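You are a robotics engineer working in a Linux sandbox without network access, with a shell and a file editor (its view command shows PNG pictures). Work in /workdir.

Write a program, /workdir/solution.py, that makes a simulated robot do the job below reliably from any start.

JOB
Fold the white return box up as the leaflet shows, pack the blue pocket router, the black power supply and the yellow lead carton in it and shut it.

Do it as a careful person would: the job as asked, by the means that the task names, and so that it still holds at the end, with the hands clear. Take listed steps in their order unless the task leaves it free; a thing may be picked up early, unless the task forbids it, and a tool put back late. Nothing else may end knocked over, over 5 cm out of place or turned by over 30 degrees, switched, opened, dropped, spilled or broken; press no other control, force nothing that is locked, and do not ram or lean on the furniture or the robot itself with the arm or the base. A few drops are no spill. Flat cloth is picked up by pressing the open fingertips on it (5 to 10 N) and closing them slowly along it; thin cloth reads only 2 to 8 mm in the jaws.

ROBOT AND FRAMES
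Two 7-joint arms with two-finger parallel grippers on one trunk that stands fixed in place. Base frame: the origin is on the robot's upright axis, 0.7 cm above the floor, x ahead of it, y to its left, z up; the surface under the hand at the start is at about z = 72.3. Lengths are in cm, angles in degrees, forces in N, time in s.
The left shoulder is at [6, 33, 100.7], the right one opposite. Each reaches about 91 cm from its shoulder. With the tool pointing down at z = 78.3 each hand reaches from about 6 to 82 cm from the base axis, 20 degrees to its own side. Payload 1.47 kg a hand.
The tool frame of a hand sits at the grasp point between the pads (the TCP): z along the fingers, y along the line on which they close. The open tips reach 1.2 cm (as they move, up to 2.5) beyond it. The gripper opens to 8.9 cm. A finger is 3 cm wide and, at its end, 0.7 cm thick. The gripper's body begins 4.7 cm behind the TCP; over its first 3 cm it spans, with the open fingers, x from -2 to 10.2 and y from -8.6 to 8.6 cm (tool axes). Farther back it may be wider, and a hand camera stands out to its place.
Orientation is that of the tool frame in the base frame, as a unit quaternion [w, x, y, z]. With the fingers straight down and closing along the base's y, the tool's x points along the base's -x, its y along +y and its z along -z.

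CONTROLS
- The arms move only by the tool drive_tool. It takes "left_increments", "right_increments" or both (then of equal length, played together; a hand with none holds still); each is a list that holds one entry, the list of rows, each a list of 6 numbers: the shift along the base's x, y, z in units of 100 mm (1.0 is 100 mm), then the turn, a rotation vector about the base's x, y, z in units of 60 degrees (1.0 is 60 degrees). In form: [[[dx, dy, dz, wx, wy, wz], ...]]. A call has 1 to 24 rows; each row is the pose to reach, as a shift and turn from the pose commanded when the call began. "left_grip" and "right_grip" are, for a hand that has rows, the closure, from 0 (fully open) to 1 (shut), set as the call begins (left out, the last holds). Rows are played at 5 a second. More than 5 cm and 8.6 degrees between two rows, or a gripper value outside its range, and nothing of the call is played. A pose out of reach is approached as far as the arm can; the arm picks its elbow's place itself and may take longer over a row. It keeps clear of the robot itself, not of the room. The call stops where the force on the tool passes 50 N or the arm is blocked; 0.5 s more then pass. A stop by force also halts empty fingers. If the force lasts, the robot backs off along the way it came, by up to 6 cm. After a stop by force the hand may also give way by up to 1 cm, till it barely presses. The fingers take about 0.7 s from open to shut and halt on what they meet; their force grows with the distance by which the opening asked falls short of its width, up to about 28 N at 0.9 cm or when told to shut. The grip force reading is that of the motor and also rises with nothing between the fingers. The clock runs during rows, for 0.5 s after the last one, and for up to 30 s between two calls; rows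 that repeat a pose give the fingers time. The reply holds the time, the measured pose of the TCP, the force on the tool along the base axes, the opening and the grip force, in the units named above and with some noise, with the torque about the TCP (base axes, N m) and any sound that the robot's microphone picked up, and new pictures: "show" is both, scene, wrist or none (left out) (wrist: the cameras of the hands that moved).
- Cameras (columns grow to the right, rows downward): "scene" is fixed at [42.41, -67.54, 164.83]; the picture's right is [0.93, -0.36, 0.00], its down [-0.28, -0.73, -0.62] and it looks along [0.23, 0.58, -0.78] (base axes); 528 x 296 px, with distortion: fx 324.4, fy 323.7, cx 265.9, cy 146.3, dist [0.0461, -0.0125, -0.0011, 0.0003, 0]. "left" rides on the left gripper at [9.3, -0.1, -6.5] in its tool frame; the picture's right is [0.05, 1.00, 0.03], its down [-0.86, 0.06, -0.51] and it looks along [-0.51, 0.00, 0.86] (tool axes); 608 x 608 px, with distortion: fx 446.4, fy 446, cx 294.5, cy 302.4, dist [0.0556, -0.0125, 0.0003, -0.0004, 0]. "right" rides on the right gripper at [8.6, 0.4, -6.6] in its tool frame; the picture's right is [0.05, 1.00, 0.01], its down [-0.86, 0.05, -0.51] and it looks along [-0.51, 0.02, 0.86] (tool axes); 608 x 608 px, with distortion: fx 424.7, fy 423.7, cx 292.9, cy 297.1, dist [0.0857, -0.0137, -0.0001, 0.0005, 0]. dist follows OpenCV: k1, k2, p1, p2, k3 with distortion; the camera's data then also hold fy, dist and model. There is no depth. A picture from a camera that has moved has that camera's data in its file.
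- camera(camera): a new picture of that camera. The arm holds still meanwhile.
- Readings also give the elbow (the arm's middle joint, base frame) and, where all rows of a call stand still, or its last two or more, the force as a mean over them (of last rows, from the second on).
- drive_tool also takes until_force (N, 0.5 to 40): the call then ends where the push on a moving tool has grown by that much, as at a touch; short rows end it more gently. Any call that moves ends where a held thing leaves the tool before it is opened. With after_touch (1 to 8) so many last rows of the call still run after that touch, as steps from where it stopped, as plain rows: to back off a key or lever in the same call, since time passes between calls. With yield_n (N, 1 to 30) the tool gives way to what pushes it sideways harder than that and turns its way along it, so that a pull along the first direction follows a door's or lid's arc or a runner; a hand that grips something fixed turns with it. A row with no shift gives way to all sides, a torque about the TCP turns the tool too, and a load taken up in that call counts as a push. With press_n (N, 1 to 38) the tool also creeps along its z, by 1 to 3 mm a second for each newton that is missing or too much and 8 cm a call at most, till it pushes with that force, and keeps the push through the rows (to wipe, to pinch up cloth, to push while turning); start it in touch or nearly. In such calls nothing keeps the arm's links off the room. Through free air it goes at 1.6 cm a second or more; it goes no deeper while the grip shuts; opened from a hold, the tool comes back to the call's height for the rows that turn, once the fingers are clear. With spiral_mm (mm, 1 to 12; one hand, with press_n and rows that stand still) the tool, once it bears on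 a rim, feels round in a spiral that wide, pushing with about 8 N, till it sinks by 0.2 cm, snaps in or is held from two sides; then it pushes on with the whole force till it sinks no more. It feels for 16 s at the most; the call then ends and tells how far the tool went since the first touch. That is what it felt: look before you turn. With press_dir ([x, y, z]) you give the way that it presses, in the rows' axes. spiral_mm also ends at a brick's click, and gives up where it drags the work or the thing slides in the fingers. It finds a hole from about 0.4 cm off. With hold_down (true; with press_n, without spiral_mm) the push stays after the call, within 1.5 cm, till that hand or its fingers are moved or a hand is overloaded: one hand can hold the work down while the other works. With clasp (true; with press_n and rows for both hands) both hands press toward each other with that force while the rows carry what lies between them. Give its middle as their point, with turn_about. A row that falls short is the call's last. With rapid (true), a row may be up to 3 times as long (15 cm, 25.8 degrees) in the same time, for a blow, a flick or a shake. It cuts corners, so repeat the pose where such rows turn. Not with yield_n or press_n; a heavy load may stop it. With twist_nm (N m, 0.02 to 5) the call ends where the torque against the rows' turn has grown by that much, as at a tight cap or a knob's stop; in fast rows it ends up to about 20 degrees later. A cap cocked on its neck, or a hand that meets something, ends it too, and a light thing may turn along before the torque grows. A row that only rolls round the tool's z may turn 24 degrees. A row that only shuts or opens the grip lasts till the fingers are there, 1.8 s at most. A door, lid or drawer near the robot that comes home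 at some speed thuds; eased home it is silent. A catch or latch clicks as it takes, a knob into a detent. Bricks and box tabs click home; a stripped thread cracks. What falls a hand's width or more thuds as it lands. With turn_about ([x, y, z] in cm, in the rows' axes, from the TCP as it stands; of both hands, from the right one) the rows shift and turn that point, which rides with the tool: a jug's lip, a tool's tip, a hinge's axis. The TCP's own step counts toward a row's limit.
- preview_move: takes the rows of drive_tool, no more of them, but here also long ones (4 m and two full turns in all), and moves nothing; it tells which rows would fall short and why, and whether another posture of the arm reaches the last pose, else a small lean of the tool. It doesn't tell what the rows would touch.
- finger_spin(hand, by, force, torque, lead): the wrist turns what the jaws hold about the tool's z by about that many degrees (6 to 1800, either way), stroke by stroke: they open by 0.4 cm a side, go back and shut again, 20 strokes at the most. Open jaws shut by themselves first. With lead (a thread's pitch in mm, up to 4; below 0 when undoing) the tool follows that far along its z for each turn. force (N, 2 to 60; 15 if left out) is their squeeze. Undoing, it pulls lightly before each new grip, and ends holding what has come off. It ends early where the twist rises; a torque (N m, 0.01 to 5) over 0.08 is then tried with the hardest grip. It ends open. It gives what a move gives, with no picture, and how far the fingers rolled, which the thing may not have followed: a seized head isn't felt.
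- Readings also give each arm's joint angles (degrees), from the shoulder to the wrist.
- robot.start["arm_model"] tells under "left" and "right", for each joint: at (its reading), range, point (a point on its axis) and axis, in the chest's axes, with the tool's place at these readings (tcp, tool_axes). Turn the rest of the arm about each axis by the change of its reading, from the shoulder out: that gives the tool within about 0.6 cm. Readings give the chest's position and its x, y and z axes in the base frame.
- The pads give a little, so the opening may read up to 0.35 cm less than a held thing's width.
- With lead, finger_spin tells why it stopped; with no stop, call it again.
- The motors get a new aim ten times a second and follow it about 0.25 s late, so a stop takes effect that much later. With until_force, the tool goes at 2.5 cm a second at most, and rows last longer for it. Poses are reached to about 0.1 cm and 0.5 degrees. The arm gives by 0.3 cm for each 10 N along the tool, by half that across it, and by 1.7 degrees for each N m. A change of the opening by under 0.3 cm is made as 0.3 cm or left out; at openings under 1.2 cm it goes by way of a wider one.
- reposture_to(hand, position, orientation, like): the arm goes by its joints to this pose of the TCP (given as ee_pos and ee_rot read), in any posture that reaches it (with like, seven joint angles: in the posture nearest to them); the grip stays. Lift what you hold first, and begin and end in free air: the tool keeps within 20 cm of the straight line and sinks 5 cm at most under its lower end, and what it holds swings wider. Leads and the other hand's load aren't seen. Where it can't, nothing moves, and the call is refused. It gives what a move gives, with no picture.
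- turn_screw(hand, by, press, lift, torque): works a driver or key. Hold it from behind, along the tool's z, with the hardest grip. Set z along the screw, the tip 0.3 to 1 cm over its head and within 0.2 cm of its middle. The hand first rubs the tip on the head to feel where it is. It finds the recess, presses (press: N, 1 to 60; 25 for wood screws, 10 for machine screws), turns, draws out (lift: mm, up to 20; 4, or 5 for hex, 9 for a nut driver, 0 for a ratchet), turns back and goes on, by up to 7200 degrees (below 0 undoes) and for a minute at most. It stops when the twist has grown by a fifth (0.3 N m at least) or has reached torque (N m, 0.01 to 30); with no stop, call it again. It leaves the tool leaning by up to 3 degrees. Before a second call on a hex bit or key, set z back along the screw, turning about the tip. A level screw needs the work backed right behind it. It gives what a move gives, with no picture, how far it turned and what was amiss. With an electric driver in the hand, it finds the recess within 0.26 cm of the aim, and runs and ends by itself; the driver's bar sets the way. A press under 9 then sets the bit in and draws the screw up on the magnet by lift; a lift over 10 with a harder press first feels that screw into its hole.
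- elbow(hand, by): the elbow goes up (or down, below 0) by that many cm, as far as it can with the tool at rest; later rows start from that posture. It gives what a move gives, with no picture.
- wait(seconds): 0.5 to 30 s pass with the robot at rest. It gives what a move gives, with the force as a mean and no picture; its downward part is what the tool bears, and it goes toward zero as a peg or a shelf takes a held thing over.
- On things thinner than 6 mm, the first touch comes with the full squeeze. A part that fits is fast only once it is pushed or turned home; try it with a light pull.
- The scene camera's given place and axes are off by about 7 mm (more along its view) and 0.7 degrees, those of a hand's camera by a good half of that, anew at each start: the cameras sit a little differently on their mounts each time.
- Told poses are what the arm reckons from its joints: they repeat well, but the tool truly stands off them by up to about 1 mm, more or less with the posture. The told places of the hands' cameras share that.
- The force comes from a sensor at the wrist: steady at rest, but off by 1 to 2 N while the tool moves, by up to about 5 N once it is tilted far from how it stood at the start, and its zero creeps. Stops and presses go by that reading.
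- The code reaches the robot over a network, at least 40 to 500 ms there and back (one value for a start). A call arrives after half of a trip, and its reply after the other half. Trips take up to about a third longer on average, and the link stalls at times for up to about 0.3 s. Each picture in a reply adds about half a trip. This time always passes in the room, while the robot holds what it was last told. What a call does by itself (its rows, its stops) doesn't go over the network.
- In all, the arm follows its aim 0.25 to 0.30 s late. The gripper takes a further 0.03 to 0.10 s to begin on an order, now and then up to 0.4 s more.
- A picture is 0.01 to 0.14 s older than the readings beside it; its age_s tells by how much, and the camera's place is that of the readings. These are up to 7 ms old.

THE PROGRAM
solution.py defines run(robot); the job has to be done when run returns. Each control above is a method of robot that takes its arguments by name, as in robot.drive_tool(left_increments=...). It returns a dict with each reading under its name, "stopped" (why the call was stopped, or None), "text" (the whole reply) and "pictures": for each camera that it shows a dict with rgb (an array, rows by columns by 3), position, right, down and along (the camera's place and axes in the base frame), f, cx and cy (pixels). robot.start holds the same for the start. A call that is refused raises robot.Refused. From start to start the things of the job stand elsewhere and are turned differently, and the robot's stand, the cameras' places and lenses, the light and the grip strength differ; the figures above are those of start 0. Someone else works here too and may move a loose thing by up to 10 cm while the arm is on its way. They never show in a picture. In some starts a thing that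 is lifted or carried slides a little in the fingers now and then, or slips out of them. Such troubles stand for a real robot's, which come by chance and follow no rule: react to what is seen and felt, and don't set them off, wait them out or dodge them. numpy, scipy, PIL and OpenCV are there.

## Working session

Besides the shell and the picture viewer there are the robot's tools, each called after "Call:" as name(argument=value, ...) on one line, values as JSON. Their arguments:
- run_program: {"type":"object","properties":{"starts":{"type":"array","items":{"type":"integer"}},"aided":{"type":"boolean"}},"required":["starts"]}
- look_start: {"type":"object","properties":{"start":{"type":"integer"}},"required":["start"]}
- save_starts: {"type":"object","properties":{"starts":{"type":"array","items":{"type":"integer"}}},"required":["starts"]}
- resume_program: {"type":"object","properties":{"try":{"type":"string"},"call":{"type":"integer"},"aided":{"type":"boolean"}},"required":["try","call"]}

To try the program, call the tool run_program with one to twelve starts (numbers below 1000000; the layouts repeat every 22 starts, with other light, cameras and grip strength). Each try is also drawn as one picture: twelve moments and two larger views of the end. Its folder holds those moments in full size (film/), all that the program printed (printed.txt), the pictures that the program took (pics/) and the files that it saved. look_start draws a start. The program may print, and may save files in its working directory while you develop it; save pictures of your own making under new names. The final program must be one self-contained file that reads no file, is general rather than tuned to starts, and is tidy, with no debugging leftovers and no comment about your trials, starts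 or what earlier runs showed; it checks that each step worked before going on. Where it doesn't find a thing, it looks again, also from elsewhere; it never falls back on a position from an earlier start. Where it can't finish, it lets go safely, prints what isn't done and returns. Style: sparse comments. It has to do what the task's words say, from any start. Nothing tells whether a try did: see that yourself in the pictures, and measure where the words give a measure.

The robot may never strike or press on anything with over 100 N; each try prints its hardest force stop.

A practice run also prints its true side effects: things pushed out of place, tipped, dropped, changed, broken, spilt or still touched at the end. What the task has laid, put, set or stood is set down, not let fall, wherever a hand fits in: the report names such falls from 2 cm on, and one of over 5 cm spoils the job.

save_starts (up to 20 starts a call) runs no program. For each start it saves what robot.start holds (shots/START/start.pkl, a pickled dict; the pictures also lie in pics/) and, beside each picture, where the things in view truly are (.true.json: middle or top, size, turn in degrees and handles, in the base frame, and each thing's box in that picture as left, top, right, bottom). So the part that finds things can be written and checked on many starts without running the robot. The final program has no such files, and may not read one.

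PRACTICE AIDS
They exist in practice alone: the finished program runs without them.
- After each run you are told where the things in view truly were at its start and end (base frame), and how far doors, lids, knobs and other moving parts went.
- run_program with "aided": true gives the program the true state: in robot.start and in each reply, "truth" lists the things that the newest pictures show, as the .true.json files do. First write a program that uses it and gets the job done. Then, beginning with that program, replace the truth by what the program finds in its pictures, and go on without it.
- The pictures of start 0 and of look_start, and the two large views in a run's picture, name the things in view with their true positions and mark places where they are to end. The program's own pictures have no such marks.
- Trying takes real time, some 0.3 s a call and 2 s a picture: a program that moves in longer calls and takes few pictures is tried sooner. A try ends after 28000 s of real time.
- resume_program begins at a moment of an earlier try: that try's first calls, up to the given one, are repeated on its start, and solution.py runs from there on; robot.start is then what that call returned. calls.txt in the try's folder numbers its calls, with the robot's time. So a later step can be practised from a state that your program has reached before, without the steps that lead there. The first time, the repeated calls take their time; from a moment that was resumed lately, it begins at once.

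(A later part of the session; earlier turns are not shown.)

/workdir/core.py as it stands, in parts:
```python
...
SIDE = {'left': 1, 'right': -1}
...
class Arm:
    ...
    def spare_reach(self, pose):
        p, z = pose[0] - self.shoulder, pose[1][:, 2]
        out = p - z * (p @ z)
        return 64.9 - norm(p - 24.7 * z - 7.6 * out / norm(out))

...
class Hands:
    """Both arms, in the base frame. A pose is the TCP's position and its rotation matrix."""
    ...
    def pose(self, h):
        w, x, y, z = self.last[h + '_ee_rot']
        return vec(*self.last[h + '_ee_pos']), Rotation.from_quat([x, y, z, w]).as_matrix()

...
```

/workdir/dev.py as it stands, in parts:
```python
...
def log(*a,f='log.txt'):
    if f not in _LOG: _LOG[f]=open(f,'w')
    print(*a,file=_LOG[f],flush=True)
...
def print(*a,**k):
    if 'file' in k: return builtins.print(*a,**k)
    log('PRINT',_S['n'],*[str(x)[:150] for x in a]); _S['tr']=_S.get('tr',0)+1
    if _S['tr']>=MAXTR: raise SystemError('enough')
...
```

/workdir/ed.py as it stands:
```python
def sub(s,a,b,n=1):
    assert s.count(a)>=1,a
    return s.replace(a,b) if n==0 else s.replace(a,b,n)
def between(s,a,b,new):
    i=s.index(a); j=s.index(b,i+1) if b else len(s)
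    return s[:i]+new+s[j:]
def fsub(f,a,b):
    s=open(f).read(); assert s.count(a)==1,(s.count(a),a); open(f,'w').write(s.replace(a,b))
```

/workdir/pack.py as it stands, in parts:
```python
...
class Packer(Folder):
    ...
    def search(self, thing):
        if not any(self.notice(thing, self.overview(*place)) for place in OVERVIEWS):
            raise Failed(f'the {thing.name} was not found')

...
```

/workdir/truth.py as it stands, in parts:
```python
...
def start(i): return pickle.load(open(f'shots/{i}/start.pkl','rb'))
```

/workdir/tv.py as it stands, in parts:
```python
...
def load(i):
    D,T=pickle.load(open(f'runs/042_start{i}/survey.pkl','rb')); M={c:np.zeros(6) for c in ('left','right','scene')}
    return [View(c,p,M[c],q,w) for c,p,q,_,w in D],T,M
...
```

View /workdir/runs/082_start1030/film.png

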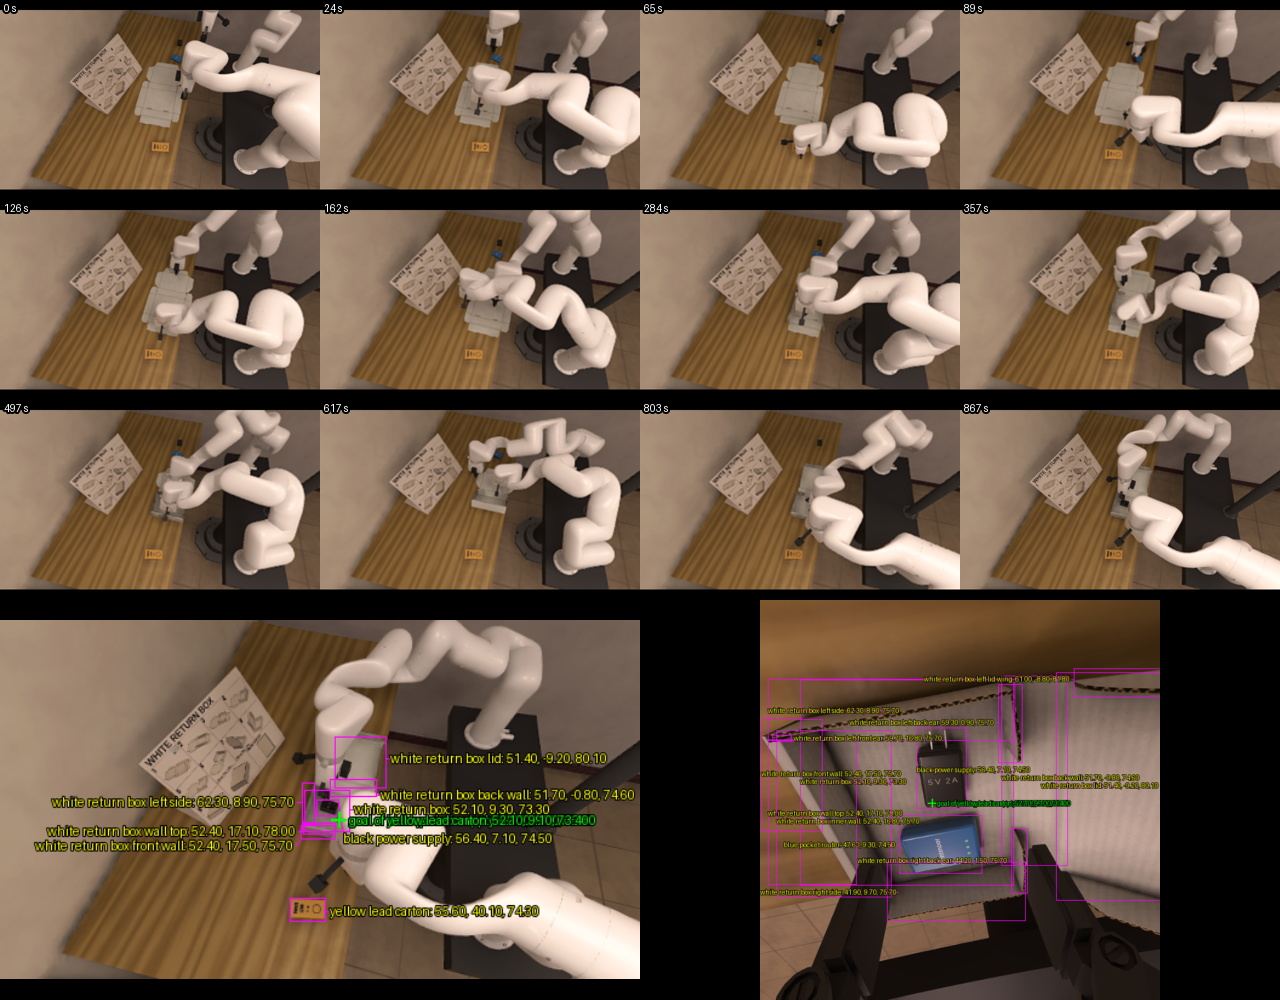

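```bash
cd /workdir; tail -60 runs/082_start1030/calls.txt | tr '\n' ';'; echo; ls runs/082_start1030/pics | grep png | tail -16 | tr '\n' ' '; cat core.py
```

```text
385 763.4 s drive_tool;386 763.5 s camera;387 763.6 s camera;388 768.1 s drive_tool;389 771.1 s drive_tool;390 772.9 s drive_tool;391 774.1 s drive_tool;392 775.6 s drive_tool;393 775.6 s camera;394 775.8 s camera;395 777.1 s drive_tool;396 778.7 s drive_tool;397 782.1 s drive_tool;398 782.2 s camera;399 783.5 s drive_tool;400 787.2 s drive_tool;401 788.6 s drive_tool;402 789.8 s drive_tool;403 791.1 s drive_tool;404 792.3 s drive_tool;405 796.5 s drive_tool;406 800.5 s drive_tool;407 803.4 s drive_tool;408 804.2 s drive_tool;409 806.6 s drive_tool;410 808.1 s drive_tool;411 810.3 s drive_tool;412 811.7 s drive_tool;413 811.8 s camera;414 813.3 s drive_tool;415 817.3 s drive_tool;416 820.4 s drive_tool;417 820.4 s camera;418 820.6 s camera;419 821.9 s drive_tool;420 823.8 s drive_tool;421 828.0 s drive_tool;422 828.0 s camera;423 829.4 s drive_tool;424 833.0 s drive_tool;425 834.4 s drive_tool;426 835.6 s drive_tool;427 836.8 s drive_tool;428 838.1 s drive_tool;429 842.7 s drive_tool;430 847.0 s drive_tool;431 850.2 s drive_tool;432 851.8 s drive_tool;433 853.2 s drive_tool;434 855.2 s drive_tool;435 856.4 s drive_tool;436 857.9 s drive_tool;437 859.0 s drive_tool;438 860.3 s drive_tool;439 861.7 s drive_tool;440 862.7 s drive_tool;441 863.5 s drive_tool;442 864.8 s drive_tool;443 866.2 s drive_tool;444 867.0 s drive_tool;
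397_right.png 404_left.png 405_right.png 420_left.png 421_right.png 427_left.png 428_right.png 434_left.png 435_right.png 441_left.png 442_right.png 446_right.png 462_right.png 466_left.png 467_right.png 471_right.png """Folds the return box, packs the three things into it and shuts the lid."""
from collections import namedtuple
from contextlib import contextmanager, suppress

import cv2
import numpy as np
from scipy.spatial.transform import Rotation

X, Y, Z = np.eye(3)
SIDE = {'left': 1, 'right': -1}
TIP = 2.43
END = np.array([0, 0, TIP])
JOINT_STIFFNESS = np.array([1570, 1200, 732, 740, 639, 788, 1e4]) * 100
MOST_GIVE = 2.8


class Failed(Exception):
    """A step did not work."""


def vec(*a):
    return np.array(a, float)


def norm(a):
    return float(np.linalg.norm(a))


def cs(deg):
    return np.cos(np.radians(deg)), np.sin(np.radians(deg))


def wrap(deg, period=360):
    return (deg + period / 2) % period - period / 2


def heading(d):
    return float(np.degrees(np.arctan2(d[1], d[0])))


def from_rotvec(w):
    return cv2.Rodrigues(np.array(w, float))[0]


def to_rotvec(R):
    return Rotation.from_matrix(R).as_rotvec()


def rot(axis, deg):
    return from_rotvec(np.radians(deg) * np.asarray(axis))


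def down(camera, toward=0, lean=0):
    """Fingers down, the camera at one azimuth and the hand leaning toward another."""
    return rot(rot(Z, toward) @ Y, lean) @ rot(Z, camera) @ np.diag([1., -1, -1])


def split_turn(R):
    """The camera's azimuth and the lean, as a rotation vector."""
    camera = heading((R[0, 0] - R[1, 1], R[1, 0] + R[0, 1]))
    return camera, to_rotvec(R @ down(camera).T)


class Arm:
    def __init__(self, model, chest):
        self.at = np.array(model['at'])
        self.points = np.array(model['point']) + chest
        self.axes = np.array(model['axis'])
        self.tcp = np.array(model['tcp']) + chest
        self.shoulder = self.points[0]

    def chain(self, angles):
        R, t, points, axes = np.eye(3), np.zeros(3), [], []
        for p, a, turn in zip(self.points, self.axes, angles - self.at):
            p, a = R @ p + t, R @ a
            points.append(p)
            axes.append(a)
            Q = rot(a, turn)
            R, t = Q @ R, Q @ (t - p) + p
        return R @ self.tcp + t, np.array(points), np.array(axes)

    def roll(self, pose):
        """The arm's bearing, and the camera's azimuth within the wrist's range about it."""
        bearing = heading(pose[0] - self.shoulder)
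        return bearing, bearing + wrap(split_turn(pose[1])[0] - bearing)

    def spare_reach(self, pose):
        p, z = pose[0] - self.shoulder, pose[1][:, 2]
        out = p - z * (p @ z)
        return 64.9 - norm(p - 24.7 * z - 7.6 * out / norm(out))

    def within_reach(self, pose):
        radial = rot(Z, heading(pose[0] - self.shoulder)) @ X
        return pose[0] - 1.1 * max(.6 - self.spare_reach(pose), 0) * radial, pose[1]


class Hands:
    """Both arms, in the base frame. A pose is the TCP's position and its rotation matrix."""

    def __init__(self, robot):
        self.robot = robot
        self.last = robot.start
        chest = np.array(self.last['chest position'])
        self.arm = {h: Arm(self.last['arm_model'][h], chest) for h in SIDE}
        self.aim = {h: self.pose(h) for h in SIDE}
        self.zero = {h: np.zeros(3) for h in SIDE}
        self.heard = ''

    def pose(self, h):
        w, x, y, z = self.last[h + '_ee_rot']
        return vec(*self.last[h + '_ee_pos']), Rotation.from_quat([x, y, z, w]).as_matrix()

    def force(self, h):
        return vec(*self.last.get(h + '_mean force', self.last[h + '_contact_force'])) - self.zero[h]

    def tare(self, h):
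        self.zero[h] = self.zero[h] + self.force(h)

    def opening(self, h):
        return self.last[h + '_gripper_width']

    def pressing(self, h, pose, force):
        """The aim at which the springy arm stands at this pose and exerts this force."""
        tcp, points, axes = self.arm[h].chain(np.array(self.last[h + '_joint angles']))
        z = pose[1][:, 2]
        give = np.cross(axes, tcp + TIP * z - points) @ force / JOINT_STIFFNESS
        shift = np.cross(axes, tcp - points).T @ give + .021 * force + .011 * z * (z @ force)
        share = MOST_GIVE / max(norm(shift), MOST_GIVE)
        return pose[0] + share * shift, from_rotvec(share * axes.T @ give) @ pose[1]

    def between(self, h, a, b, n):
        az0, az1 = self.arm[h].roll(a)[1], self.arm[h].roll(b)[1]
        lean0, lean1 = split_turn(a[1])[1], split_turn(b[1])[1]
        return [(a[0] + t * (b[0] - a[0]), from_rotvec(lean0 + t * (lean1 - lean0)) @ down(az0 + t * (az1 - az0)))
                for t in np.arange(1, n + 1) / n]

    def rows_needed(self, h, a, b, step):
        turn = abs(self.arm[h].roll(a)[1] - self.arm[h].roll(b)[1])
        turn += np.degrees(norm(split_turn(a[1])[1] - split_turn(b[1])[1]))
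        return int(np.ceil(max(norm(b[0] - a[0]) / step, turn / 8, 1)))

    def move(self, goals, step=4., rest=0, grip=None, **options):
        """Drives each hand through its poses. Tells whether an asked-for touch ended the move."""
        paths = {h: [self.aim[h]] for h in goals}
        for poses in zip(*goals.values()):
            n = max(self.rows_needed(h, paths[h][-1], pose, step) for h, pose in zip(goals, poses))
            for h, pose in zip(goals, poses):
                paths[h] += self.between(h, paths[h][-1], pose, n)
        paths = {h: path[1:] + path[-1:] * rest for h, path in paths.items()}
        total = len(next(iter(paths.values())))
        for rows in np.array_split(np.arange(total), -(-total // 24)):
            call = dict(options)
            for h, path in paths.items():
                p, R = self.aim[h]
                call[h + '_increments'] = [[np.r_[(path[i][0] - p) / 10, np.degrees(to_rotvec(path[i][1] @ R.T)) / 60].tolist()
                                            for i in rows]]
                if grip is not None:
                    call[h + '_grip'] = float(np.clip(grip, 0, 1))
            self.note(self.robot.drive_tool(**call))
            self.aim.update({h: path[rows[-1]] for h, path in paths.items()})
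            stopped = self.last['stopped']
            halted = [h for h in SIDE if stopped or f'{h} hand out of reach' in self.last['text']]
            self.aim.update({h: self.pose(h) for h in halted})
            if stopped and 'until_force' in options:
                return True
            if halted:
                raise Failed(stopped or 'a pose was out of reach')
        return False

    def settle(self, h):
        """For a hand at rest in free air: takes its measured pose as its aim if the two have drifted apart."""
        if norm(self.pose(h)[0] - self.aim[h][0]) > .5 and norm(self.force(h)) < 4:
            self.aim[h] = self.pose(h)

    def note(self, reply):
        self.last = reply
        self.heard += str(reply.get('heard') or '')

    def wait(self, seconds):
        self.note(self.robot.wait(seconds=seconds))

    def elbow_up(self, h, pose):
        """Goes to a pose in free air in the plain posture with the elbow up."""
        bearing, camera = self.arm[h].roll(pose)
        sign = np.sign(self.arm[h].axes[0][2])
        like = vec(sign * bearing, 10, 0, 90, 0, 80, sign * (bearing - camera))
        x, y, z, w = Rotation.from_matrix(pose[1]).as_quat().tolist()
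        try:
            self.note(self.robot.reposture_to(hand=h, position=pose[0].tolist(), orientation=[w, x, y, z], like=like.tolist()))
            self.aim[h] = self.pose(h)
        except self.robot.Refused:
            self.move({h: [pose]})

    def picture(self, camera):
        return self.robot.camera(camera=camera)['pictures'][camera]
```

```bash
cd /workdir && cat core.py > solution.py && cat >> solution.py <<'EOF'
def run(robot):
    H=Hands(robot)
    print(robot.start['text'][:1500])
    h='right'
    p,R=H.pose(h)
    print('spare',H.arm[h].spare_reach((p,R)),[H.arm[h].spare_reach((p+d*Z,R)) for d in (3,6,9,12)])
    print(robot.start['arm_model'][h]['range'])
    for d in (.2,.5,1.0):
        r=robot.preview_move(right_increments=[[[0,0,d,0,0,0]]])
        print(d,r['text'][:600])
EOF
```

```text
(no output)
```

Call:
resume_program(try="082_start1030", call=436)

```text
start 1030: the program ran to its end; ended at 858 s after 3 calls; force stops 0; side effects: none; picture: runs/083_start1030/film.png
truly, at the start (base frame, cm): white return box middle [59.4, 4.7, 73.3], turned -179.0 degrees; blue pocket router middle [53.5, -33.3, 74.2], turned -115.0 degrees; white return box inside top [59.4, 4.5, 73.4], turned -179.0 degrees; black power supply middle [54.0, -50.9, 74.2], turned -174.0 degrees; yellow lead carton middle [52.7, 35.4, 74.3], turned -82.0 degrees; white return box right front ear middle [46.7, 15.3, 73.3], turned to -0.0 degrees (shut 90.0, open 0.0); white return box right side middle [46.9, 4.5, 73.3], turned to 0.0 degrees (shut 90.0, open 0.0); white return box front wall middle [59.3, 15.2, 73.3], turned to -0.0 degrees (shut 90.0, open 0.0); white return box wall top middle [59.2, 17.9, 73.3], turned to -0.0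 degrees (shut 90.0, open 0.0); white return box inner wall middle [59.2, 20.5, 73.3], turned to 0.0 degrees (shut 90.0, open 0.0); white return box right back ear middle [47.0, -5.9, 73.3], turned to 0.0 degrees (shut 90.0, open 0.0); white return box right lid wing middle [48.1, -16.3, 73.3], turned to 0.0 degrees (shut 90.0, open 0.0); white return box back wall middle [59.5, -5.9, 73.3], turned to -0.0 degrees (shut 90.0, open 0.0); white return box lid flap middle [59.7, -25.4, 73.3], turned to 0.0 degrees (shut 90.0, open 0.0); white return box left front ear middle [71.8, 15.6, 73.3], turned to -0.0 degrees (shut 90.0, open 0.0); white return box lid middle [59.6, -15.9, 73.3], turned to 0.0 degrees (shut 90.0, open 0.0)
truly, at the end (base frame, cm): white return box middle [52.1, 9.3, 73.3], turned 178.0 degrees; blue pocket router middle [47.6, 9.3, 74.5], turned -2.0 degrees; white return box inside top [52.1, 9.1, 73.4], turned 178.0 degrees; black power supply middle [56.4, 7.1, 74.5], turned -98.0 degrees; yellow lead carton middle [55.6, 40.1, 74.3], turned -82.0 degrees; white return box left side middle [62.3, 8.9, 75.7], turned to 89.3 degrees (shut 90.0, open 0.0); white return box left back ear middle [59.3, 0.9, 75.7], turned to 84.1 degrees (shut 90.0, open 0.0); white return box wall top middle [52.4, 17.1, 78.0], turned to 90.3 degrees (shut 90.0, open 0.0); white return box back wall middle [51.7, -0.8, 74.6], turned to 33.4 degrees (shut 90.0, open 0.0); white return box inner wall middle [52.4, 16.8, 75.7], turned to 88.8 degrees (shut 90.0, open 0.0); white return box left front ear middle [59.7, 16.8, 75.7], turned to 89.6 degrees (shut 90.0, open 0.0); white return box front wall middle [52.4, 17.5, 75.7], turned to 89.4 degrees (shut 90.0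, open 0.0); white return box right back ear middle [44.2, 1.5, 75.7], turned to 84.1 degrees (shut 90.0, open 0.0); white return box right side middle [41.9, 9.7, 75.7], turned to 89.3 degrees (shut 90.0, open 0.0); white return box left lid wing middle [61.0, -8.8, 81.8], turned to 92.9 degrees (shut 90.0, open 0.0); white return box right front ear middle [45.2, 17.4, 75.7], turned to 89.6 degrees (shut 90.0, open 0.0)
truly, parts that move: white return box right front ear turns from 90 (shut) to 0 (open) degrees: -0 at the start, -36.6 to 157.9 on the way, 89.6 at the end; white return box right side turns from 90 (shut) to 0 (open) degrees: 0 at the start, 0 to 148.5 on the way, 89.3 at the end; white return box front wall turns from 90 (shut) to 0 (open) degrees: -0 at the start, -0 to 90.6 on the way, 89.4 at the end; white return box wall top turns from 90 (shut) to 0 (open) degrees: -0 at the start, -0.1 to 97.9 on the way, 90.3 at the end; white return box inner wall turns from 90 (shut) to 0 (open) degrees: 0 at the start, 0 to 108.5 on the way, 88.8 at the end; white return box right back ear turns from 90 (shut) to 0 (open) degrees: 0 at the start, -36.5 to 158.1 on the way, 84.1 at the end; white return box right lid wing turns from 90 (shut) to 0 (open) degrees: 0 at the start, 0 to 169.6 on the way, 92.8 at the end; white return box back wall turns from 90 (shut) to 0 (open) degrees: -0 at the start, -0 to 89.1 on the way, 33.4 at the end
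t: 857.9
left_ee_pos: [45.99, 34.01, 101.16]
left_ee_rot: [-0.001, 0.906, 0.423, 0.0]
left_contact_force: [-0.3, 0.0, -0.7]
left_mean force: [-0.17, -0.01, -0.64]
left_wrist_torque: [-0.02, -0.05, 0.0]
left_gripper_width: 0.0
left_gripper_force: 21.2
left_joint angles: [-108.5, 34.4, 121.0, 123.3, -29.7, 78.0, 74.4]
left_elbow: [5.71, 47.99, 126.38]
right_ee_pos: [55.77, 7.08, 84.66]
right_ee_rot: [-0.002, 0.998, -0.069, 0.001]
right_contact_force: [-0.4, -1.2, 0.7]
right_mean force: [-0.38, -1.18, 0.65]
right_wrist_torque: [0.17, -0.08, 0.0]
right_gripper_width: 5.61
right_gripper_force: 0.0
right_joint angles: [175.5, -80.4, -88.3, 75.5, -81.1, 93.8, 79.3]
right_elbow: [35.2, -30.0, 105.71]
right joints allow a turn about the tool's z of: [90.0, -250.0]
chest position: [0.0, 0.01, 100.7]
chest axes: [[1.0, 0.0, 0.0], [0.0, 1.0, 0.0], [0.0, 0.0, 1.0]]
spare 8.049048595215972 [7.517089149965301, 6.834810477484048, 6.0074367545421055, 5.040984207641259]
[[-175.0, 175.0], [-116.0, 118.0], [-175.0, 175.0], [-3.0, 181.0], [-175.0, 175.0], [-95.0, 178.0], [-175.0, 175.0]]
0.2 right hand would fall short: row 1 (row 1: joint 1 at its end (1 is at the shoulder); short by 0.8 cm and 0.0 degrees; another posture of the arm reaches the last pose)
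0.5 right hand would fall short: row 1 (row 1: joint 1 at its end (1 is at the shoulder); short by 3.7 cm and 0.0 degrees; another posture of the arm reaches the last pose)
1.0 right hand would fall short: row 1 (row 1: joint 1 at its end (1 is at the shoulder); short by 8.7 cm and 0.0 degrees; another posture of the arm reaches the last pose)
```

```bash
cd /workdir && cat dev.py; cat B; ls runs/071_start318 runs/071_start326; sed -n 200,203p runs/071_start326/calls.log | cut -c1-300; cat runs/082_start1030/pics/471_right.json | head -c 900
```

```text
import pickle, sys, traceback, base64, zlib
np.set_printoptions(precision=2,suppress=True,linewidth=200)
_LOG={}; _S=dict(n=0,T={},looks=[],job=None)
def log(*a,f='log.txt'):
    if f not in _LOG: _LOG[f]=open(f,'w')
    print(*a,file=_LOG[f],flush=True)
import builtins
def print(*a,**k):
    if 'file' in k: return builtins.print(*a,**k)
    log('PRINT',_S['n'],*[str(x)[:150] for x in a]); _S['tr']=_S.get('tr',0)+1
    if _S['tr']>=MAXTR: raise SystemError('enough')
MAXTR=3
def tr(r): return {t['name'].replace('white return box ',''):t for t in r.get('truth',[])}
TN={'front':'front wall','top':'wall top','inner':'inner wall','back':'back wall','lid':'lid','flap':'lid flap'}
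def tname(job,n):
    if isinstance(n,str): return TN.get(n)
    return ('right ' if n[1]*SIDE[job.rear]>0 else 'left ')+{'wing':'lid wing'}.get(n[0],n[0])
def short(n): return n if isinstance(n,str) else n[0].replace('front ','f').replace('back ','b')+'+-'[n[1]<0]
class Spy:
    def __init__(s,robot): s.r=robot; s.start=robot.start; s.Refused=robot.Refused
    def __getattr__(s,k):
        def call(**a):
            r=getattr(s.r,k)(**a); _S['n']+=1; job=_S['job']
            if k=='camera': _S['T'].update(tr(r)); return r
            fr=[f for f in traceback.extract_stack() if f.name not in ('call','move','go','go_both','wait','traced')][-1]
            t=f"{_S['n']} {fr.name}:{fr.lineno}"
            if job is not None and job.rear:
                old=job.hands.last; job.hands.last=r
                for h,c in ((job.fore,'F'),(job.rear,'B')):
                    if h+'_increments' in a:
                        t+=f" {c}{job.at(h)}{np.round(job.felt(h),1)}"
                        if h+'_grip' in a or r[h+'_gripper_width']>.2: t+=f" g{a.get(h+'_grip',-1):.2f} w{r[h+'_gripper_width']} {r[h+'_gripper_force']}"
                job.hands.last=old
            ex={q:str(v)[:100] for q,v in r.items() if v is not None and q!='t' and not q.startswith(('left_','right_','chest','text','truth','pictures','left joints','right joints','stops so far','stopped '))}
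            log(t,ex or '',f='calls.log')
            if ex and 'as was asked' not in str(ex): log('  !',t,ex)
            return r
        return call
def state(job):
    return base64.b64encode(zlib.compress(pickle.dumps(dict(n=_S['n'],box=dict(job.box),held=job.held and (job.held[0],tuple(job.held[1])),aim=job.hands.aim,zero=job.hands.zero,
        things=[{k:v for k,v in vars(t).items() if k in('at','yaw','size')} for t in job.things],model=_S['model'],**{k:getattr(job,k) for k in ('mounts','edge','fore','rear','white','room','locked','packed')})))).decode()
def report(job,tag):
    job.share=_S['Q'].get(id(job.box),0)
    T=_S['T']; b=job.box; t=f"{_S['n']} {tag} t{job.hands.last['t']:.0f} q{getattr(job,'share',0):.2f} ({b['x']:.1f},{b['y']:.1f},{b['yaw']:.1f})"
    if 'back wall' in T:
        t+=f" err{-b.from_base(np.array(T['back wall']['pivot']))+(0,8.15,.15)}"
        for n in ('front wall',):
            if n in T: t+=f"{-b.from_base(np.array(T[n]['pivot']))[0]:.2f}"
    old=_S.setdefault('old',{}); n0=len(t)
    for n in PANELS:
        tv=T.get(tname(job,n),{}).get('now'); v=(round(b[n]),None if tv is None else round(tv)); o=old.get(n,(0,0))
        if abs(v[0]-o[0])>2 or (v[1] is not None and abs(v[1]-(o[1] or 0))>2): t+=f" {short(n)} {v[0]}"+('' if tv is None else f'/{v[1]}'); old[n]=v
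    log(t,f='calls.log')
    if len(t)>n0 or tag!='hold' or job.share<.6: log(t)
def peek(job,tag='',cam=None):
    _S['T']={}; job.hands.picture(cam or job.fore); T=_S['T']; old=_S.setdefault('pk',{}); t=f"{_S['n']} {tag} "+' '.join(f"{job.at(h)[1:]}{np.round(job.felt(h),1)[1:]}" for h in (job.fore,job.rear) if not (job.held and job.held[0]==h))
    for n in PANELS:
        v=T.get(tname(job,n),{}).get('now')
        if v is not None and abs(v-old.get(n,job.box[n]))>1.5: old[n]=v; t+=f" {short(n)} {v:.0f}"
    log(t,f='log.txt' if tag else 'calls.log')
def trace(cls,name,after):
    f=getattr(cls,name)
    def traced(self,*a,**k):
        if name in('look',): _S['T']={}; before=dict(self.box)
        r=f(self,*a,**k); after(self,r,*a,**k)
        if name=='look':
            _S['looks'].append(dict(n=_S['n'],before=before,args=(a,k),after=dict(self.box),T=_S['T'],state=state(self),poses={h:(self.hands.pose(h),self.hands.opening(h)) for h in SIDE}))
            pickle.dump(_S['looks'],open('looks.pkl','wb'))
        return r
    setattr(cls,name,traced)
def after_notice(job,r,thing,views,around=None,**k):
    t=_S['T'].get(thing.name); s=f"  {_S['n']} {thing.name[:5]} {r}"
    if r: s+=f" {thing.at[:2]} {thing.yaw:.0f} {thing.size}"
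    if t and r: s+=f" err{(thing.at-t['centre'])[:2]} {wrap(thing.yaw-t['yaw']-90*(t['size'][1]>t['size'][0]),180):.0f}"
    elif t: s+=f" true {t['centre']}"
    if t:
        for v in views[-2:]: _S.setdefault('N',[]).append(dict(n=v.n,h=v.name,pose=v.pose,opening=v.opening,mount=v.mount.copy(),white=job.white[v.name],edge=job.edge,thing=thing.name[:5].strip(),c=np.array(t['centre'][:2]),yaw=t['yaw']+90*(t['size'][1]>t['size'][0]),close=around is not None))
        pickle.dump(_S['N'],open('notices.pkl','wb'))
    log(s,f='log.txt' if not r or len(views)!=2 else 'calls.log')
trace(Bench,'measure',lambda job,r,*a:_S.setdefault('Q',{}).update({id(r[0]):r[1]}))
trace(Bench,'look',lambda job,r,*a,**k:report(job,[f.name for f in traceback.extract_stack() if f.name not in('traced','<lambda>')][-1]))
trace(Folder,'survey',lambda job,r:(log('edge',job.edge[0],round(heading(job.edge[1]),1))))
trace(Bench,'view',lambda job,r,h,*a:vars(r).update(n=_S['n'],pose=job.hands.pose(h),opening=job.hands.opening(h)))
PEEK={'square_sides','raise_front','press_top','roll_inner_wall','raise_rolled_front'}
def after_go(job,r,h,*a,**k):
    f=[f.name for f in traceback.extract_stack() if f.name not in('traced','after_go')][-1]
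    if f in PEEK and any(w.force is not None for w in a): peek(job,f)
trace(Bench,'go',after_go)
trace(Packer,'notice',after_notice)
trace(Packer,'__init__',lambda job,r,robot:_S.update(job=job,model=robot.start['arm_model']))
def restore(robot,blob):
    blob=min(blob,key=lambda b:norm(np.array(b[0])-np.r_[robot.start['left_ee_pos'],robot.start['right_ee_pos']]))[1]
    d=pickle.loads(zlib.decompress(base64.b64decode(blob))); robot.start['arm_model']=d.pop('model'); robot.start.setdefault('chest position',[0,0,100.7])
    robot.start={**robot.start,**robot.r.wait(seconds=.5)}
    job=Packer(robot); _S['n']=d.pop('n')+1; job.box=Box(d.pop('box')); h=d.pop('held'); job.held=h and (h[0],Way(*h[1])); job.hands.aim=d.pop('aim'); job.hands.zero=d.pop('zero')
    for t,v in zip(job.things,d.pop('things')): vars(t).update(v)
    vars(job).update(d)
    if not job.held: job.hands.aim={h:job.hands.pose(h) for h in SIDE}
    return job
_run=run
def run(robot):
    try:
        if 'BLOB' in globals(): resumed(restore(Spy(robot),BLOB))
        else: _run(Spy(robot))
    except Exception: log(traceback.format_exc()[-500:] if "enough" not in traceback.format_exc()[-30:] else "ABORT")
#!/usr/bin/env python3
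"./B = final; ./B dev = with tracing; ./B RUN:N,RUN:N 'code' = resume after the look at call N"
import sys,glob,pickle
a=sys.argv[1:]
s='\n\n'.join(open(f'/workdir/{n}.py').read().strip('\n')+'\n' for n in ('core','vision','job','pack'))
if a: s+='\n\n'+open('/workdir/dev.py').read()
if len(a)>1:
    blobs=[]
    for rn in a[0].split(','):
        r,n=rn.split(':'); l={l['n']:l for l in pickle.load(open(f'/workdir/runs/{r}/looks.pkl','rb'))}[int(n)]
        blobs.append(([float(x) for h in ('left','right') for x in l['poses'][h][0][0]],l['state']))
    s+=f"\nBLOB={blobs!r}\ndef resumed(job):\n"+''.join('    '+l+'\n' for l in a[1].split('\n'))
compile(s,'s','exec'); open('/workdir/solution.py','w').write(s)
runs/071_start318:
calls.log
calls.txt
film
film.png
log.txt
looks.pkl
notices.pkl
pics
printed.txt
solution.py

runs/071_start326:
calls.log
calls.txt
film
film.png
log.txt
looks.pkl
notices.pkl
pics
printed.txt
solution.py
234 tuck_inner_wall:1035 F[-0.02 -4.89  0.61][-0.2 14.5 -3.7] B[-0.07  5.19  0.83][ 1.7 -9.3 27.5] 
235 tuck_inner_wall:1035 F[-0.03 -5.17  0.73][ 0.1 14.6 -3.8] B[-0.07  5.17  0.85][ 1.2 -9.3 28.5] 
236 tuck_inner_wall:1035 F[-0.02 -5.5   0.77][-0.4 14.4 -3.8] B[-0.07  5.16  0.86][ 0.8 -9.4 29. ] 
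237 tuck_inner_wall:1035 F[-0.01 -5.76  0.8 ][ 0.2 13.5  0.1] B[-0.08  5.18  0.82][ 1.1 -9.4 28.4] 
{"position": [54.69, -59.63, 92.7], "right": [-0.9953, -0.0466, 0.0849], "down": [0.0027, 0.8628, 0.5055], "along": [-0.0967, 0.5034, -0.8586], "f": 367.9, "cx": 305.9, "cy": 296.0, "fy": 368.4, "dist": [0.067, -0.0098, -0.0015, 0.0004, 0], "model": "radial", "age_s": 0.073}
```

```bash
cd /workdir && python3 - <<'EOF'
from ed import fsub
fsub('dev.py',"""            if job is not None and job.rear:
                old=job""","""            log(t,*[f"{h[0]}{np.round(r[h+'_ee_pos']).astype(int)}{np.round(r[h+'_joint angles']).astype(int)}{np.round(r[h+'_elbow']).astype(int)}" for h in SIDE],f='joints.log')
            if job is not None and job.rear:
                old=job""")
import pickle,numpy as np
s=pickle.load(open('shots/0/start.pkl','rb'))
for h in ('left','right'):
    print({k:np.round(v,2).tolist() for k,v in s['arm_model'][h].items()})
EOF
sed -i "s/^PEEK=.*/PEEK=set()/" dev.py; ./B dev
```

```text
Traceback (most recent call last):
  File "<stdin>", line 9, in <module>
numpy._core._exceptions._UFuncOutputCastingError: Cannot cast ufunc 'multiply' output from dtype('float64') to dtype('bool') with casting rule 'same_kind'
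```

Call:
run_program(starts=[1030,1023], aided=true)

```text
start 1030: the program ran to its end; ended at 860 s after 436 calls; force stops 0; side effects: none; picture: runs/084_start1030/film.png
truly, at the start (base frame, cm): white return box middle [59.4, 4.7, 73.3], turned -179.0 degrees; blue pocket router middle [53.5, -33.3, 74.2], turned -115.0 degrees; white return box inside top [59.4, 4.5, 73.4], turned -179.0 degrees; black power supply middle [54.0, -50.9, 74.2], turned -174.0 degrees; yellow lead carton middle [52.7, 35.4, 74.3], turned -82.0 degrees; white return box right front ear middle [46.7, 15.3, 73.3], turned to -0.0 degrees (shut 90.0, open 0.0); white return box right side middle [46.9, 4.5, 73.3], turned to 0.0 degrees (shut 90.0, open 0.0); white return box front wall middle [59.3, 15.2, 73.3], turned to -0.0 degrees (shut 90.0, open 0.0); white return box wall top middle [59.2, 17.9, 73.3], turned to -0.0 degrees (shut 90.0, open 0.0); white return box inner wall middle [59.2, 20.5, 73.3], turned to 0.0 degrees (shut 90.0, open 0.0); white return box right back ear middle [47.0, -5.9, 73.3], turned to 0.0 degrees (shut 90.0, open 0.0); white return box right lid wing middle [48.1, -16.3, 73.3], turned to 0.0 degrees (shut 90.0, open 0.0); white return box back wall middle [59.5, -5.9, 73.3], turned to -0.0 degrees (shut 90.0, open 0.0); white return box lid flap middle [59.7, -25.4, 73.3], turned to 0.0 degrees (shut 90.0, open 0.0); white return box left front ear middle [71.8, 15.6, 73.3], turned to -0.0 degrees (shut 90.0, open 0.0); white return box lid middle [59.6, -15.9, 73.3], turned to 0.0 degrees (shut 90.0, open 0.0)
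truly, at the end (base frame, cm): white return box middle [52.1, 9.3, 73.3], turned 178.0 degrees; blue pocket router middle [47.6, 9.2, 74.5], turned -3.0 degrees; white return box inside top [52.1, 9.2, 73.4], turned 178.0 degrees; black power supply middle [56.7, 7.0, 74.5], turned -98.0 degrees; yellow lead carton middle [54.1, 40.1, 74.3], turned -82.0 degrees; white return box left side middle [62.3, 8.9, 75.7], turned to 89.2 degrees (shut 90.0, open 0.0); white return box left back ear middle [59.3, 0.9, 75.7], turned to 83.9 degrees (shut 90.0, open 0.0); white return box wall top middle [52.5, 17.2, 78.0], turned to 89.9 degrees (shut 90.0, open 0.0); white return box back wall middle [51.7, -0.8, 74.6], turned to 33.2 degrees (shut 90.0, open 0.0); white return box inner wall middle [52.4, 16.8, 75.7], turned to 89.2 degrees (shut 90.0, open 0.0); white return box left front ear middle [59.7, 16.9, 75.7], turned to 89.6 degrees (shut 90.0, open 0.0); white return box front wall middle [52.5, 17.5, 75.7], turned to 89.4 degrees (shut 90.0, open 0.0); white return box right back ear middle [44.2, 1.6, 75.7], turned to 83.9 degrees (shut 90.0, open 0.0); white return box left lid wing middle [61.0, -8.8, 81.8], turned to 93.5 degrees (shut 90.0, open 0.0); white return box lid middle [51.4, -9.1, 80.1], turned to 0.0 degrees (shut 90.0, open 0.0); white return box right side middle [42.0, 9.8, 75.7], turned to 89.2 degrees (shut 90.0, open 0.0)
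truly, parts that move: white return box right front ear turns from 90 (shut) to 0 (open) degrees: -0 at the start, -37.8 to 158.6 on the way, 89.6 at the end; white return box right side turns from 90 (shut) to 0 (open) degrees: 0 at the start, 0 to 148.8 on the way, 89.2 at the end; white return box front wall turns from 90 (shut) to 0 (open) degrees: -0 at the start, -0 to 90.6 on the way, 89.4 at the end; white return box wall top turns from 90 (shut) to 0 (open) degrees: -0 at the start, -0.1 to 98 on the way, 89.9 at the end; white return box inner wall turns from 90 (shut) to 0 (open) degrees: 0 at the start, 0 to 108.3 on the way, 89.2 at the end; white return box right back ear turns from 90 (shut) to 0 (open) degrees: 0 at the start, -37.7 to 157.1 on the way, 83.9 at the end; white return box right lid wing turns from 90 (shut) to 0 (open) degrees: 0 at the start, 0 to 169.4 on the way, 92.8 at the end; white return box back wall turns from 90 (shut) to 0 (open) degrees: -0 at the start, -0 to 89.1 on the way, 33.2 at the end

start 1023: the program ran to its end; ended at 1089 s after 507 calls; force stops 0; side effects: none; picture: runs/084_start1023/film.png
truly, at the start (base frame, cm): white return box middle [40.8, -0.9, 74.0], turned -23.0 degrees; blue pocket router middle [39.0, -32.4, 75.0], turned 88.0 degrees; white return box inside top [40.8, -0.7, 74.2], turned -23.0 degrees; black power supply middle [32.6, 32.7, 75.1], turned -109.0 degrees; yellow lead carton middle [57.3, -25.2, 74.9], turned 116.0 degrees; white return box back wall middle [44.9, 8.8, 74.0], turned to -0.0 degrees (shut 90.0, open 0.0); white return box lid middle [48.9, 18.0, 74.0], turned to 0.0 degrees (shut 90.0, open 0.0); white return box inner wall middle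 [34.5, -15.4, 74.0], turned to 0.0 degrees (shut 90.0, open 0.0); white return box right front ear middle [48.0, -15.7, 74.0], turned to -0.0 degrees (shut 90.0, open 0.0); white return box left back ear middle [33.4, 13.7, 74.0], turned to 0.0 degrees (shut 90.0, open 0.0); white return box wall top middle [35.5, -13.0, 74.0], turned to -0.0 degrees (shut 90.0, open 0.0); white return box right back ear middle [56.4, 3.8, 74.0], turned to 0.0 degrees (shut 90.0, open 0.0); white return box front wall middle [36.6, -10.5, 74.0], turned to -0.0 degrees (shut 90.0, open 0.0); white return box left lid wing middle [38.4, 22.8, 74.0], turned to 0.0 degrees (shut 90.0, open 0.0); white return box right lid wing middle [59.6, 13.7, 74.0], turned to 0.0 degrees (shut 90.0, open 0.0); white return box left side middle [29.3, 4.1, 74.0], turned to 0.0 degrees (shut 90.0, open 0.0)
truly, at the end (base frame, cm): white return box middle [40.7, -9.0, 74.0], turned -5.0 degrees; blue pocket router middle [36.1, -8.6, 75.3], turned -5.0 degrees; white return box inside top [40.8, -8.8, 74.2], turned -5.0 degrees; black power supply middle [45.0, -11.9, 75.4], turned -95.0 degrees; yellow lead carton middle [44.4, -6.0, 75.2], turned 85.0 degrees; white return box right back ear middle [48.9, -1.5, 76.4], turned to 84.1 degrees (shut 90.0, open 0.0); white return box right side middle [50.9, -9.8, 76.4], turned to 89.2 degrees (shut 90.0, open 0.0); white return box back wall middle [41.6, 1.1, 75.4], turned to 34.1 degrees (shut 90.0, open 0.0); white return box wall top middle [40.1, -16.8, 78.7], turned to 89.0 degrees (shut 90.0, open 0.0); white return box inner wall middle [40.1, -16.4, 76.4], turned to 90.1 degrees (shut 90.0, open 0.0); white return box right front ear middle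 [47.3, -17.4, 76.4], turned to 89.6 degrees (shut 90.0, open 0.0); white return box front wall middle [40.1, -17.1, 76.4], turned to 89.4 degrees (shut 90.0, open 0.0); white return box left back ear middle [33.9, -0.3, 76.4], turned to 84.1 degrees (shut 90.0, open 0.0); white return box right lid wing middle [51.7, 7.8, 82.6], turned to 94.6 degrees (shut 90.0, open 0.0); white return box left side middle [30.6, -8.2, 76.4], turned to 89.2 degrees (shut 90.0, open 0.0); white return box lid middle [42.2, 9.4, 81.0], turned to -0.1 degrees (shut 90.0, open 0.0)
truly, parts that move: white return box back wall turns from 90 (shut) to 0 (open) degrees: -0 at the start, -0 to 89.6 on the way, 34.1 at the end; white return box lid turns from 90 (shut) to 0 (open) degrees: 0 at the start, -0.7 to 9.3 on the way, -0.1 at the end; white return box inner wall turns from 90 (shut) to 0 (open) degrees: 0 at the start, 0 to 108.2 on the way, 90.1 at the end; white return box right front ear turns from 90 (shut) to 0 (open) degrees: -0 at the start, -27.9 to 157.9 on the way, 89.6 at the end; white return box left back ear turns from 90 (shut) to 0 (open) degrees: 0 at the start, -30 to 157.8 on the way, 84.1 at the end; white return box wall top turns from 90 (shut) to 0 (open) degrees: -0 at the start, -0.1 to 98 on the way, 89 at the end; white return box right back ear turns from 90 (shut) to 0 (open) degrees: 0 at the start, -27.9 to 156.5 on the way, 84.1 at the end; white return box front wall turns from 90 (shut) to 0 (open) degrees: -0 at the start, -0 to 90.6 on the way, 89.4 at the end
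```

```bash
cd /workdir && tail -22 runs/084_start1023/log.txt | cut -c1-200; echo; tail -42 runs/084_start1023/joints.log | sed 's/  */ /g;s/\[ /[/g' | awk 'NR%2==0' | cut -c1-170
```

```text
378 lid_pinned t833 q0.70 (40.8,-8.8,85.4)
401 fold_flap t878 q0.85 (40.7,-8.7,85.3) err[0.01 0.08 0.02] flap 67/66
408 lid_pinned t891 q0.69 (40.8,-8.8,85.3)
414 rock_forward t904 q0.56 (40.7,-9.0,85.4) base 0 back 34
421 rock_forward t920 q0.54 (40.7,-9.0,85.3)
  425 blue  False true [38.2, -34.1, 75.0]
  428 blue  True [ 38.32 -33.86] 180 [8.29 5.59] err[0.12 0.24] -1
  432 blue  True [ 37.92 -33.96] 180 [8.05 5.88] err[-0.28  0.14] -1
  ! 439 carry:1419 F[ -2.43 -14.34   7.03][ 0.  -0.1 -0.4] g-1.00 w5.28 0.0 {'stopped': 'stopped in row 9 (right hand): the held thing left the tool; the commanded pose is now the measured '}
PRINT 439 Trouble: stopped in row 9 (right hand): the held thing left the tool; the commanded pose is now the measured one
447 carry_out t965 q0.55 (40.7,-9.0,85.3) bear- 86 wing- 114/93
  451 blue  True [ 36.85 -27.63] 149 [8.19 5.74] err[-0.25  0.07] 1
  454 blue  True [ 36.93 -27.54] 148 [8.23 5.94] err[-0.17  0.16] 0
  468 blue  True [36.19 -8.17] 85 [8.35 6.08] err[0.09 0.43] 0
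472 pack t1010 q0.54 (40.7,-9.0,85.3) wing- 117/93
  476 black True [35.36 41.42] 162 [5.46 3.99] err[-0.94  0.22] -0
  491 black True [ 44.24 -12.18] 172 [6.26 4.25] err[-0.76 -0.28] -3
495 pack t1061 q0.56 (40.7,-9.0,85.3)
  499 yello True [ 61.08 -35.49] 25 [8.35 4.54] err[-0.32 -0.09] -1
  ! 507 carry:1419 F[3.54 3.12 7.42][-0.   0.2 -0.3] g-1.00 w3.64 0.1 {'stopped': 'stopped in row 18 (right hand): the held thing left the tool; the commanded pose is now the measured'}
PRINT 507 Trouble: stopped in row 18 (right hand): the held thing left the tool; the commanded pose is now the measured one
ABORT

459 set_jaws:1376 l[46 34 102][64 -28 -54 123 -23 76 69][5 45 128] r[37 -28 77][16 -3 -6 161 -1 22 42][10 -32 130]
461 carry:1419 l[46 34 102][64 -28 -54 123 -23 76 69][5 45 128] r[36 -8 84][20 -2 20 144 2 39 133][9 -30 130]
463 set_down:1409 l[46 34 102][64 -28 -54 123 -23 76 69][5 45 128] r[36 -8 78][20 7 19 146 -5 28 138][14 -28 129]
465 set_jaws:1376 l[46 34 102][64 -28 -54 123 -23 76 69][5 45 128] r[36 -8 77][20 9 18 146 -6 26 138][14 -28 129]
467 set_jaws:1376 l[46 34 102][64 -28 -54 123 -23 76 69][5 45 128] r[36 -8 87][20 -8 19 142 4 46 131][6 -31 130]
470 look:775 l[43 18 98][63 -18 -37 129 -12 66 118][7 39 130] r[40 -21 93][12 -19 7 142 3 57 112][1 -33 130]
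474 travel:1331 l[43 18 98][63 -18 -37 129 -12 66 118][6 39 130] r[46 -34 102][10 -16 -11 124 -3 71 51][3 -34 130]
477 pick:1390 l[35 41 83][58 -63 -76 155 -65 72 14][-3 57 115] r[46 -34 102][10 -16 -11 124 -3 71 51][3 -34 130]
479 set_jaws:1376 l[35 41 77][63 -61 -90 156 -77 64 17][-1 58 115] r[46 -34 102][10 -16 -11 124 -3 71 51][3 -34 130]
481 set_jaws:1376 l[35 41 77][63 -61 -90 156 -77 64 17][-1 58 115] r[46 -34 102][10 -16 -11 124 -3 71 51][3 -34 130]
483 carry:1419 l[40 15 95][104 -41 -64 133 -38 72 49][15 49 124] r[46 -34 102][10 -16 -11 124 -3 71 51][3 -34 130]
485 put:1431 l[44 -12 78][74 40 -29 98 25 49 29][14 12 120] r[46 -34 102][10 -16 -11 124 -3 71 51][3 -34 130]
487 set_down:1409 l[44 -12 77][74 41 -29 98 25 47 29][15 12 120] r[46 -34 102][10 -16 -11 124 -3 71 51][3 -34 130]
489 rise:734 l[44 -12 87][76 31 -32 95 19 59 33][13 15 123] r[46 -34 102][10 -16 -11 124 -3 71 51][3 -34 130]
492 rise:734 l[44 -12 96][77 27 -35 87 16 71 35][13 17 125] r[46 -34 102][10 -16 -11 124 -3 71 51][3 -34 130]
496 rise:734 l[43 18 98][72 -20 -45 128 -15 67 121][8 40 129] r[40 -21 95][11 -21 8 140 3 61 112][0 -33 130]
498 travel:1333 l[46 34 102][71 -34 -58 122 -29 79 74][6 48 126] r[61 -35 87][2 22 -5 106 2 53 -30][22 -33 126]
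501 pick:1391 l[46 34 102][71 -34 -58 122 -29 79 74][6 48 126] r[61 -35 77][3 32 -6 109 5 40 -31][26 -32 123]
503 set_jaws:1376 l[46 34 102][71 -34 -58 122 -29 79 74][6 48 126] r[61 -35 77][3 32 -6 109 5 40 -31][26 -32 123]
505 set_jaws:1376 l[46 34 102][71 -34 -58 122 -29 79 74][6 48 126] r[61 -35 77][3 32 -6 109 5 40 -31][26 -32 123]
507 carry:1419 l[46 34 102][71 -34 -58 122 -29 79 74][6 48 126] r[44 -6 84][33 11 2 127 0 42 40][15 -27 128]
```

```bash
cd /workdir && cat > J <<'EOF'
#!/usr/bin/env python3
"./J run hand: lines where the posture changed much"
import sys,re,numpy as np
h=sys.argv[2][0];old=None;thr=float(sys.argv[3]) if len(sys.argv)>3 else 25
for l in open(f'/workdir/runs/{sys.argv[1]}/joints.log'):
    m=re.search(' '+h+r'\[(.*?)\]\[(.*?)\]\[(.*?)\]',l);p,j,e=[np.array(g.split(),int) for g in m.groups()]
    if old is None or abs(j-old)[[0,2]].max()>thr: print(*l.split()[:2],p.tolist(),j.tolist(),e.tolist());old=j
EOF
chmod +x J; ./J 084_start1030 r; echo; ./J 084_start1030 l; python3 - <<'EOF'
import pickle,numpy as np
s=pickle.load(open('/workdir/shots/0/start.pkl','rb'))
print(s['arm_model']['left'])
EOF
```

```text
1 elbow_up:189 [40, -24, 107] [64, -33, -36, 123, -19, 85, -146] [3, -45, 128]
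2 elbow_up:189 [55, -38, 113] [14, 4, -15, 87, -11, 90, 89] [13, -33, 130]
90 hold:743 [49, 6, 85] [28, 22, 11, 115, 29, 31, 107] [19, -25, 126]
183 fold_ear:974 [43, -2, 77] [76, 27, -37, 124, 27, 36, 123] [13, -17, 125]
282 lift_lid:1112 [51, -28, 99] [63, -11, -68, 122, 25, 66, 77] [9, -38, 130]
293 look:775 [51, -18, 98] [100, 31, -95, 113, 32, 73, 87] [8, -18, 126]
304 catch_edge:893 [66, -13, 77] [55, 60, -54, 84, 52, 62, 84] [25, -13, 113]
316 look:775 [51, -18, 98] [101, 28, -94, 113, 30, 72, 89] [9, -19, 127]
334 fold:936 [35, -12, 84] [154, 49, -99, 159, 63, 34, 94] [-11, -19, 120]
335 fold:937 [35, -12, 75] [129, 41, -65, 154, 89, 15, 77] [-3, -14, 121]
337 fold:941 [44, -13, 76] [98, 42, -69, 132, 58, 47, 81] [8, -12, 121]
340 rise:734 [40, -12, 92] [130, 40, -108, 134, 41, 67, 91] [-1, -16, 124]
341 look:775 [51, -18, 98] [101, 29, -94, 113, 30, 72, 88] [8, -18, 127]
359 catch_edge:893 [51, -25, 77] [72, 37, -61, 128, 48, 43, 69] [16, -16, 122]
370 rise:734 [51, -21, 92] [96, 25, -89, 122, 30, 61, 84] [10, -20, 127]
396 travel:1333 [54, -37, 86] [56, 20, -64, 123, 24, 50, 3] [17, -26, 127]
405 carry:1419 [48, 9, 83] [71, 36, -31, 96, 22, 54, -56] [15, -14, 122]
415 look:775 [51, -18, 98] [98, 4, -80, 115, 4, 65, 108] [11, -30, 130]
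420 travel:1333 [54, -50, 86] [102, -31, -116, 115, -34, 56, 88] [14, -48, 125]
429 carry:1419 [56, 7, 83] [175, -79, -92, 76, -79, 90, 80] [35, -30, 106]

1 elbow_up:189 [55, 38, 113] [14, 4, -15, 87, -11, 89, 89] [13, 33, 130]
122 fold:936 [35, 10, 84] [16, -14, 26, 161, -27, 17, 155] [3, 32, 130]
123 fold:937 [35, 10, 75] [-74, -21, 115, 160, -36, -7, 169] [7, 20, 127]
124 fold:938 [41, 9, 80] [-101, -13, 136, 137, 16, 35, 109] [12, 24, 129]
142 fold_ear:972 [67, 20, 81] [-142, -45, 145, 87, 29, 58, 35] [26, 21, 118]
147 look:775 [53, 21, 93] [-105, -11, 116, 118, 11, 58, 93] [13, 27, 129]
152 fold_ear:974 [45, 14, 77] [-124, -18, 151, 135, 17, 30, 53] [16, 23, 127]
153 fold_ear:975 [45, 20, 85] [-103, -1, 121, 139, 1, 41, 130] [11, 31, 130]
165 hold:744 [52, 14, 77] [-129, -29, 142, 122, 64, 48, 55] [20, 21, 124]
226 square_sides:993 [40, 12, 80] [-92, -8, 125, 143, 13, 33, 110] [10, 26, 129]
229 raise_front:1016 [53, 30, 76] [-129, -30, 134, 126, 37, 38, 66] [20, 21, 124]
254 look:775 [53, 21, 93] [-102, -12, 113, 118, 12, 58, 93] [12, 26, 129]
264 loosen_back:1101 [53, 21, 77] [-128, -30, 134, 124, 59, 49, 53] [20, 21, 124]
296 lid_pinned:1142 [48, -9, 90] [-100, -28, 134, 104, 47, 53, 99] [13, 17, 125]
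{'at': [21.96, 1.28, 7.52, 106.24, -0.03, 72.63, -150.04], 'range': [[-175.0, 175.0], [-116.0, 118.0], [-175.0, 175.0], [-3.0, 181.0], [-175.0, 175.0], [-95.0, 178.0], [-175.0, 175.0]], 'point': [[6.0, 33.0, 0.0], [6.0, 33.0, 0.0], [6.61, 32.75, 29.29], [11.18, 30.17, 29.18], [41.64, 12.94, 26.26], [41.64, 12.94, 26.26], [48.22, 9.19, 16.54]], 'axis': [[0.0, 0.0, -1.0], [0.3739, 0.9275, 0.0], [-0.0208, 0.0084, -0.9998], [0.4921, 0.8705, -0.0029], [-0.8298, 0.4701, 0.3009], [0.4922, 0.8705, -0.0025], [0.0033, 0.001, 1.0]], 'slides': [False, False, False, False, False, False, False], 'tcp': [48.17, 9.18, 1.56], 'tool_axes': [[-1.0, -0.0082, 0.0033], [-0.0082, 1.0, -0.0009], [-0.0033, -0.001, -1.0]]}
```

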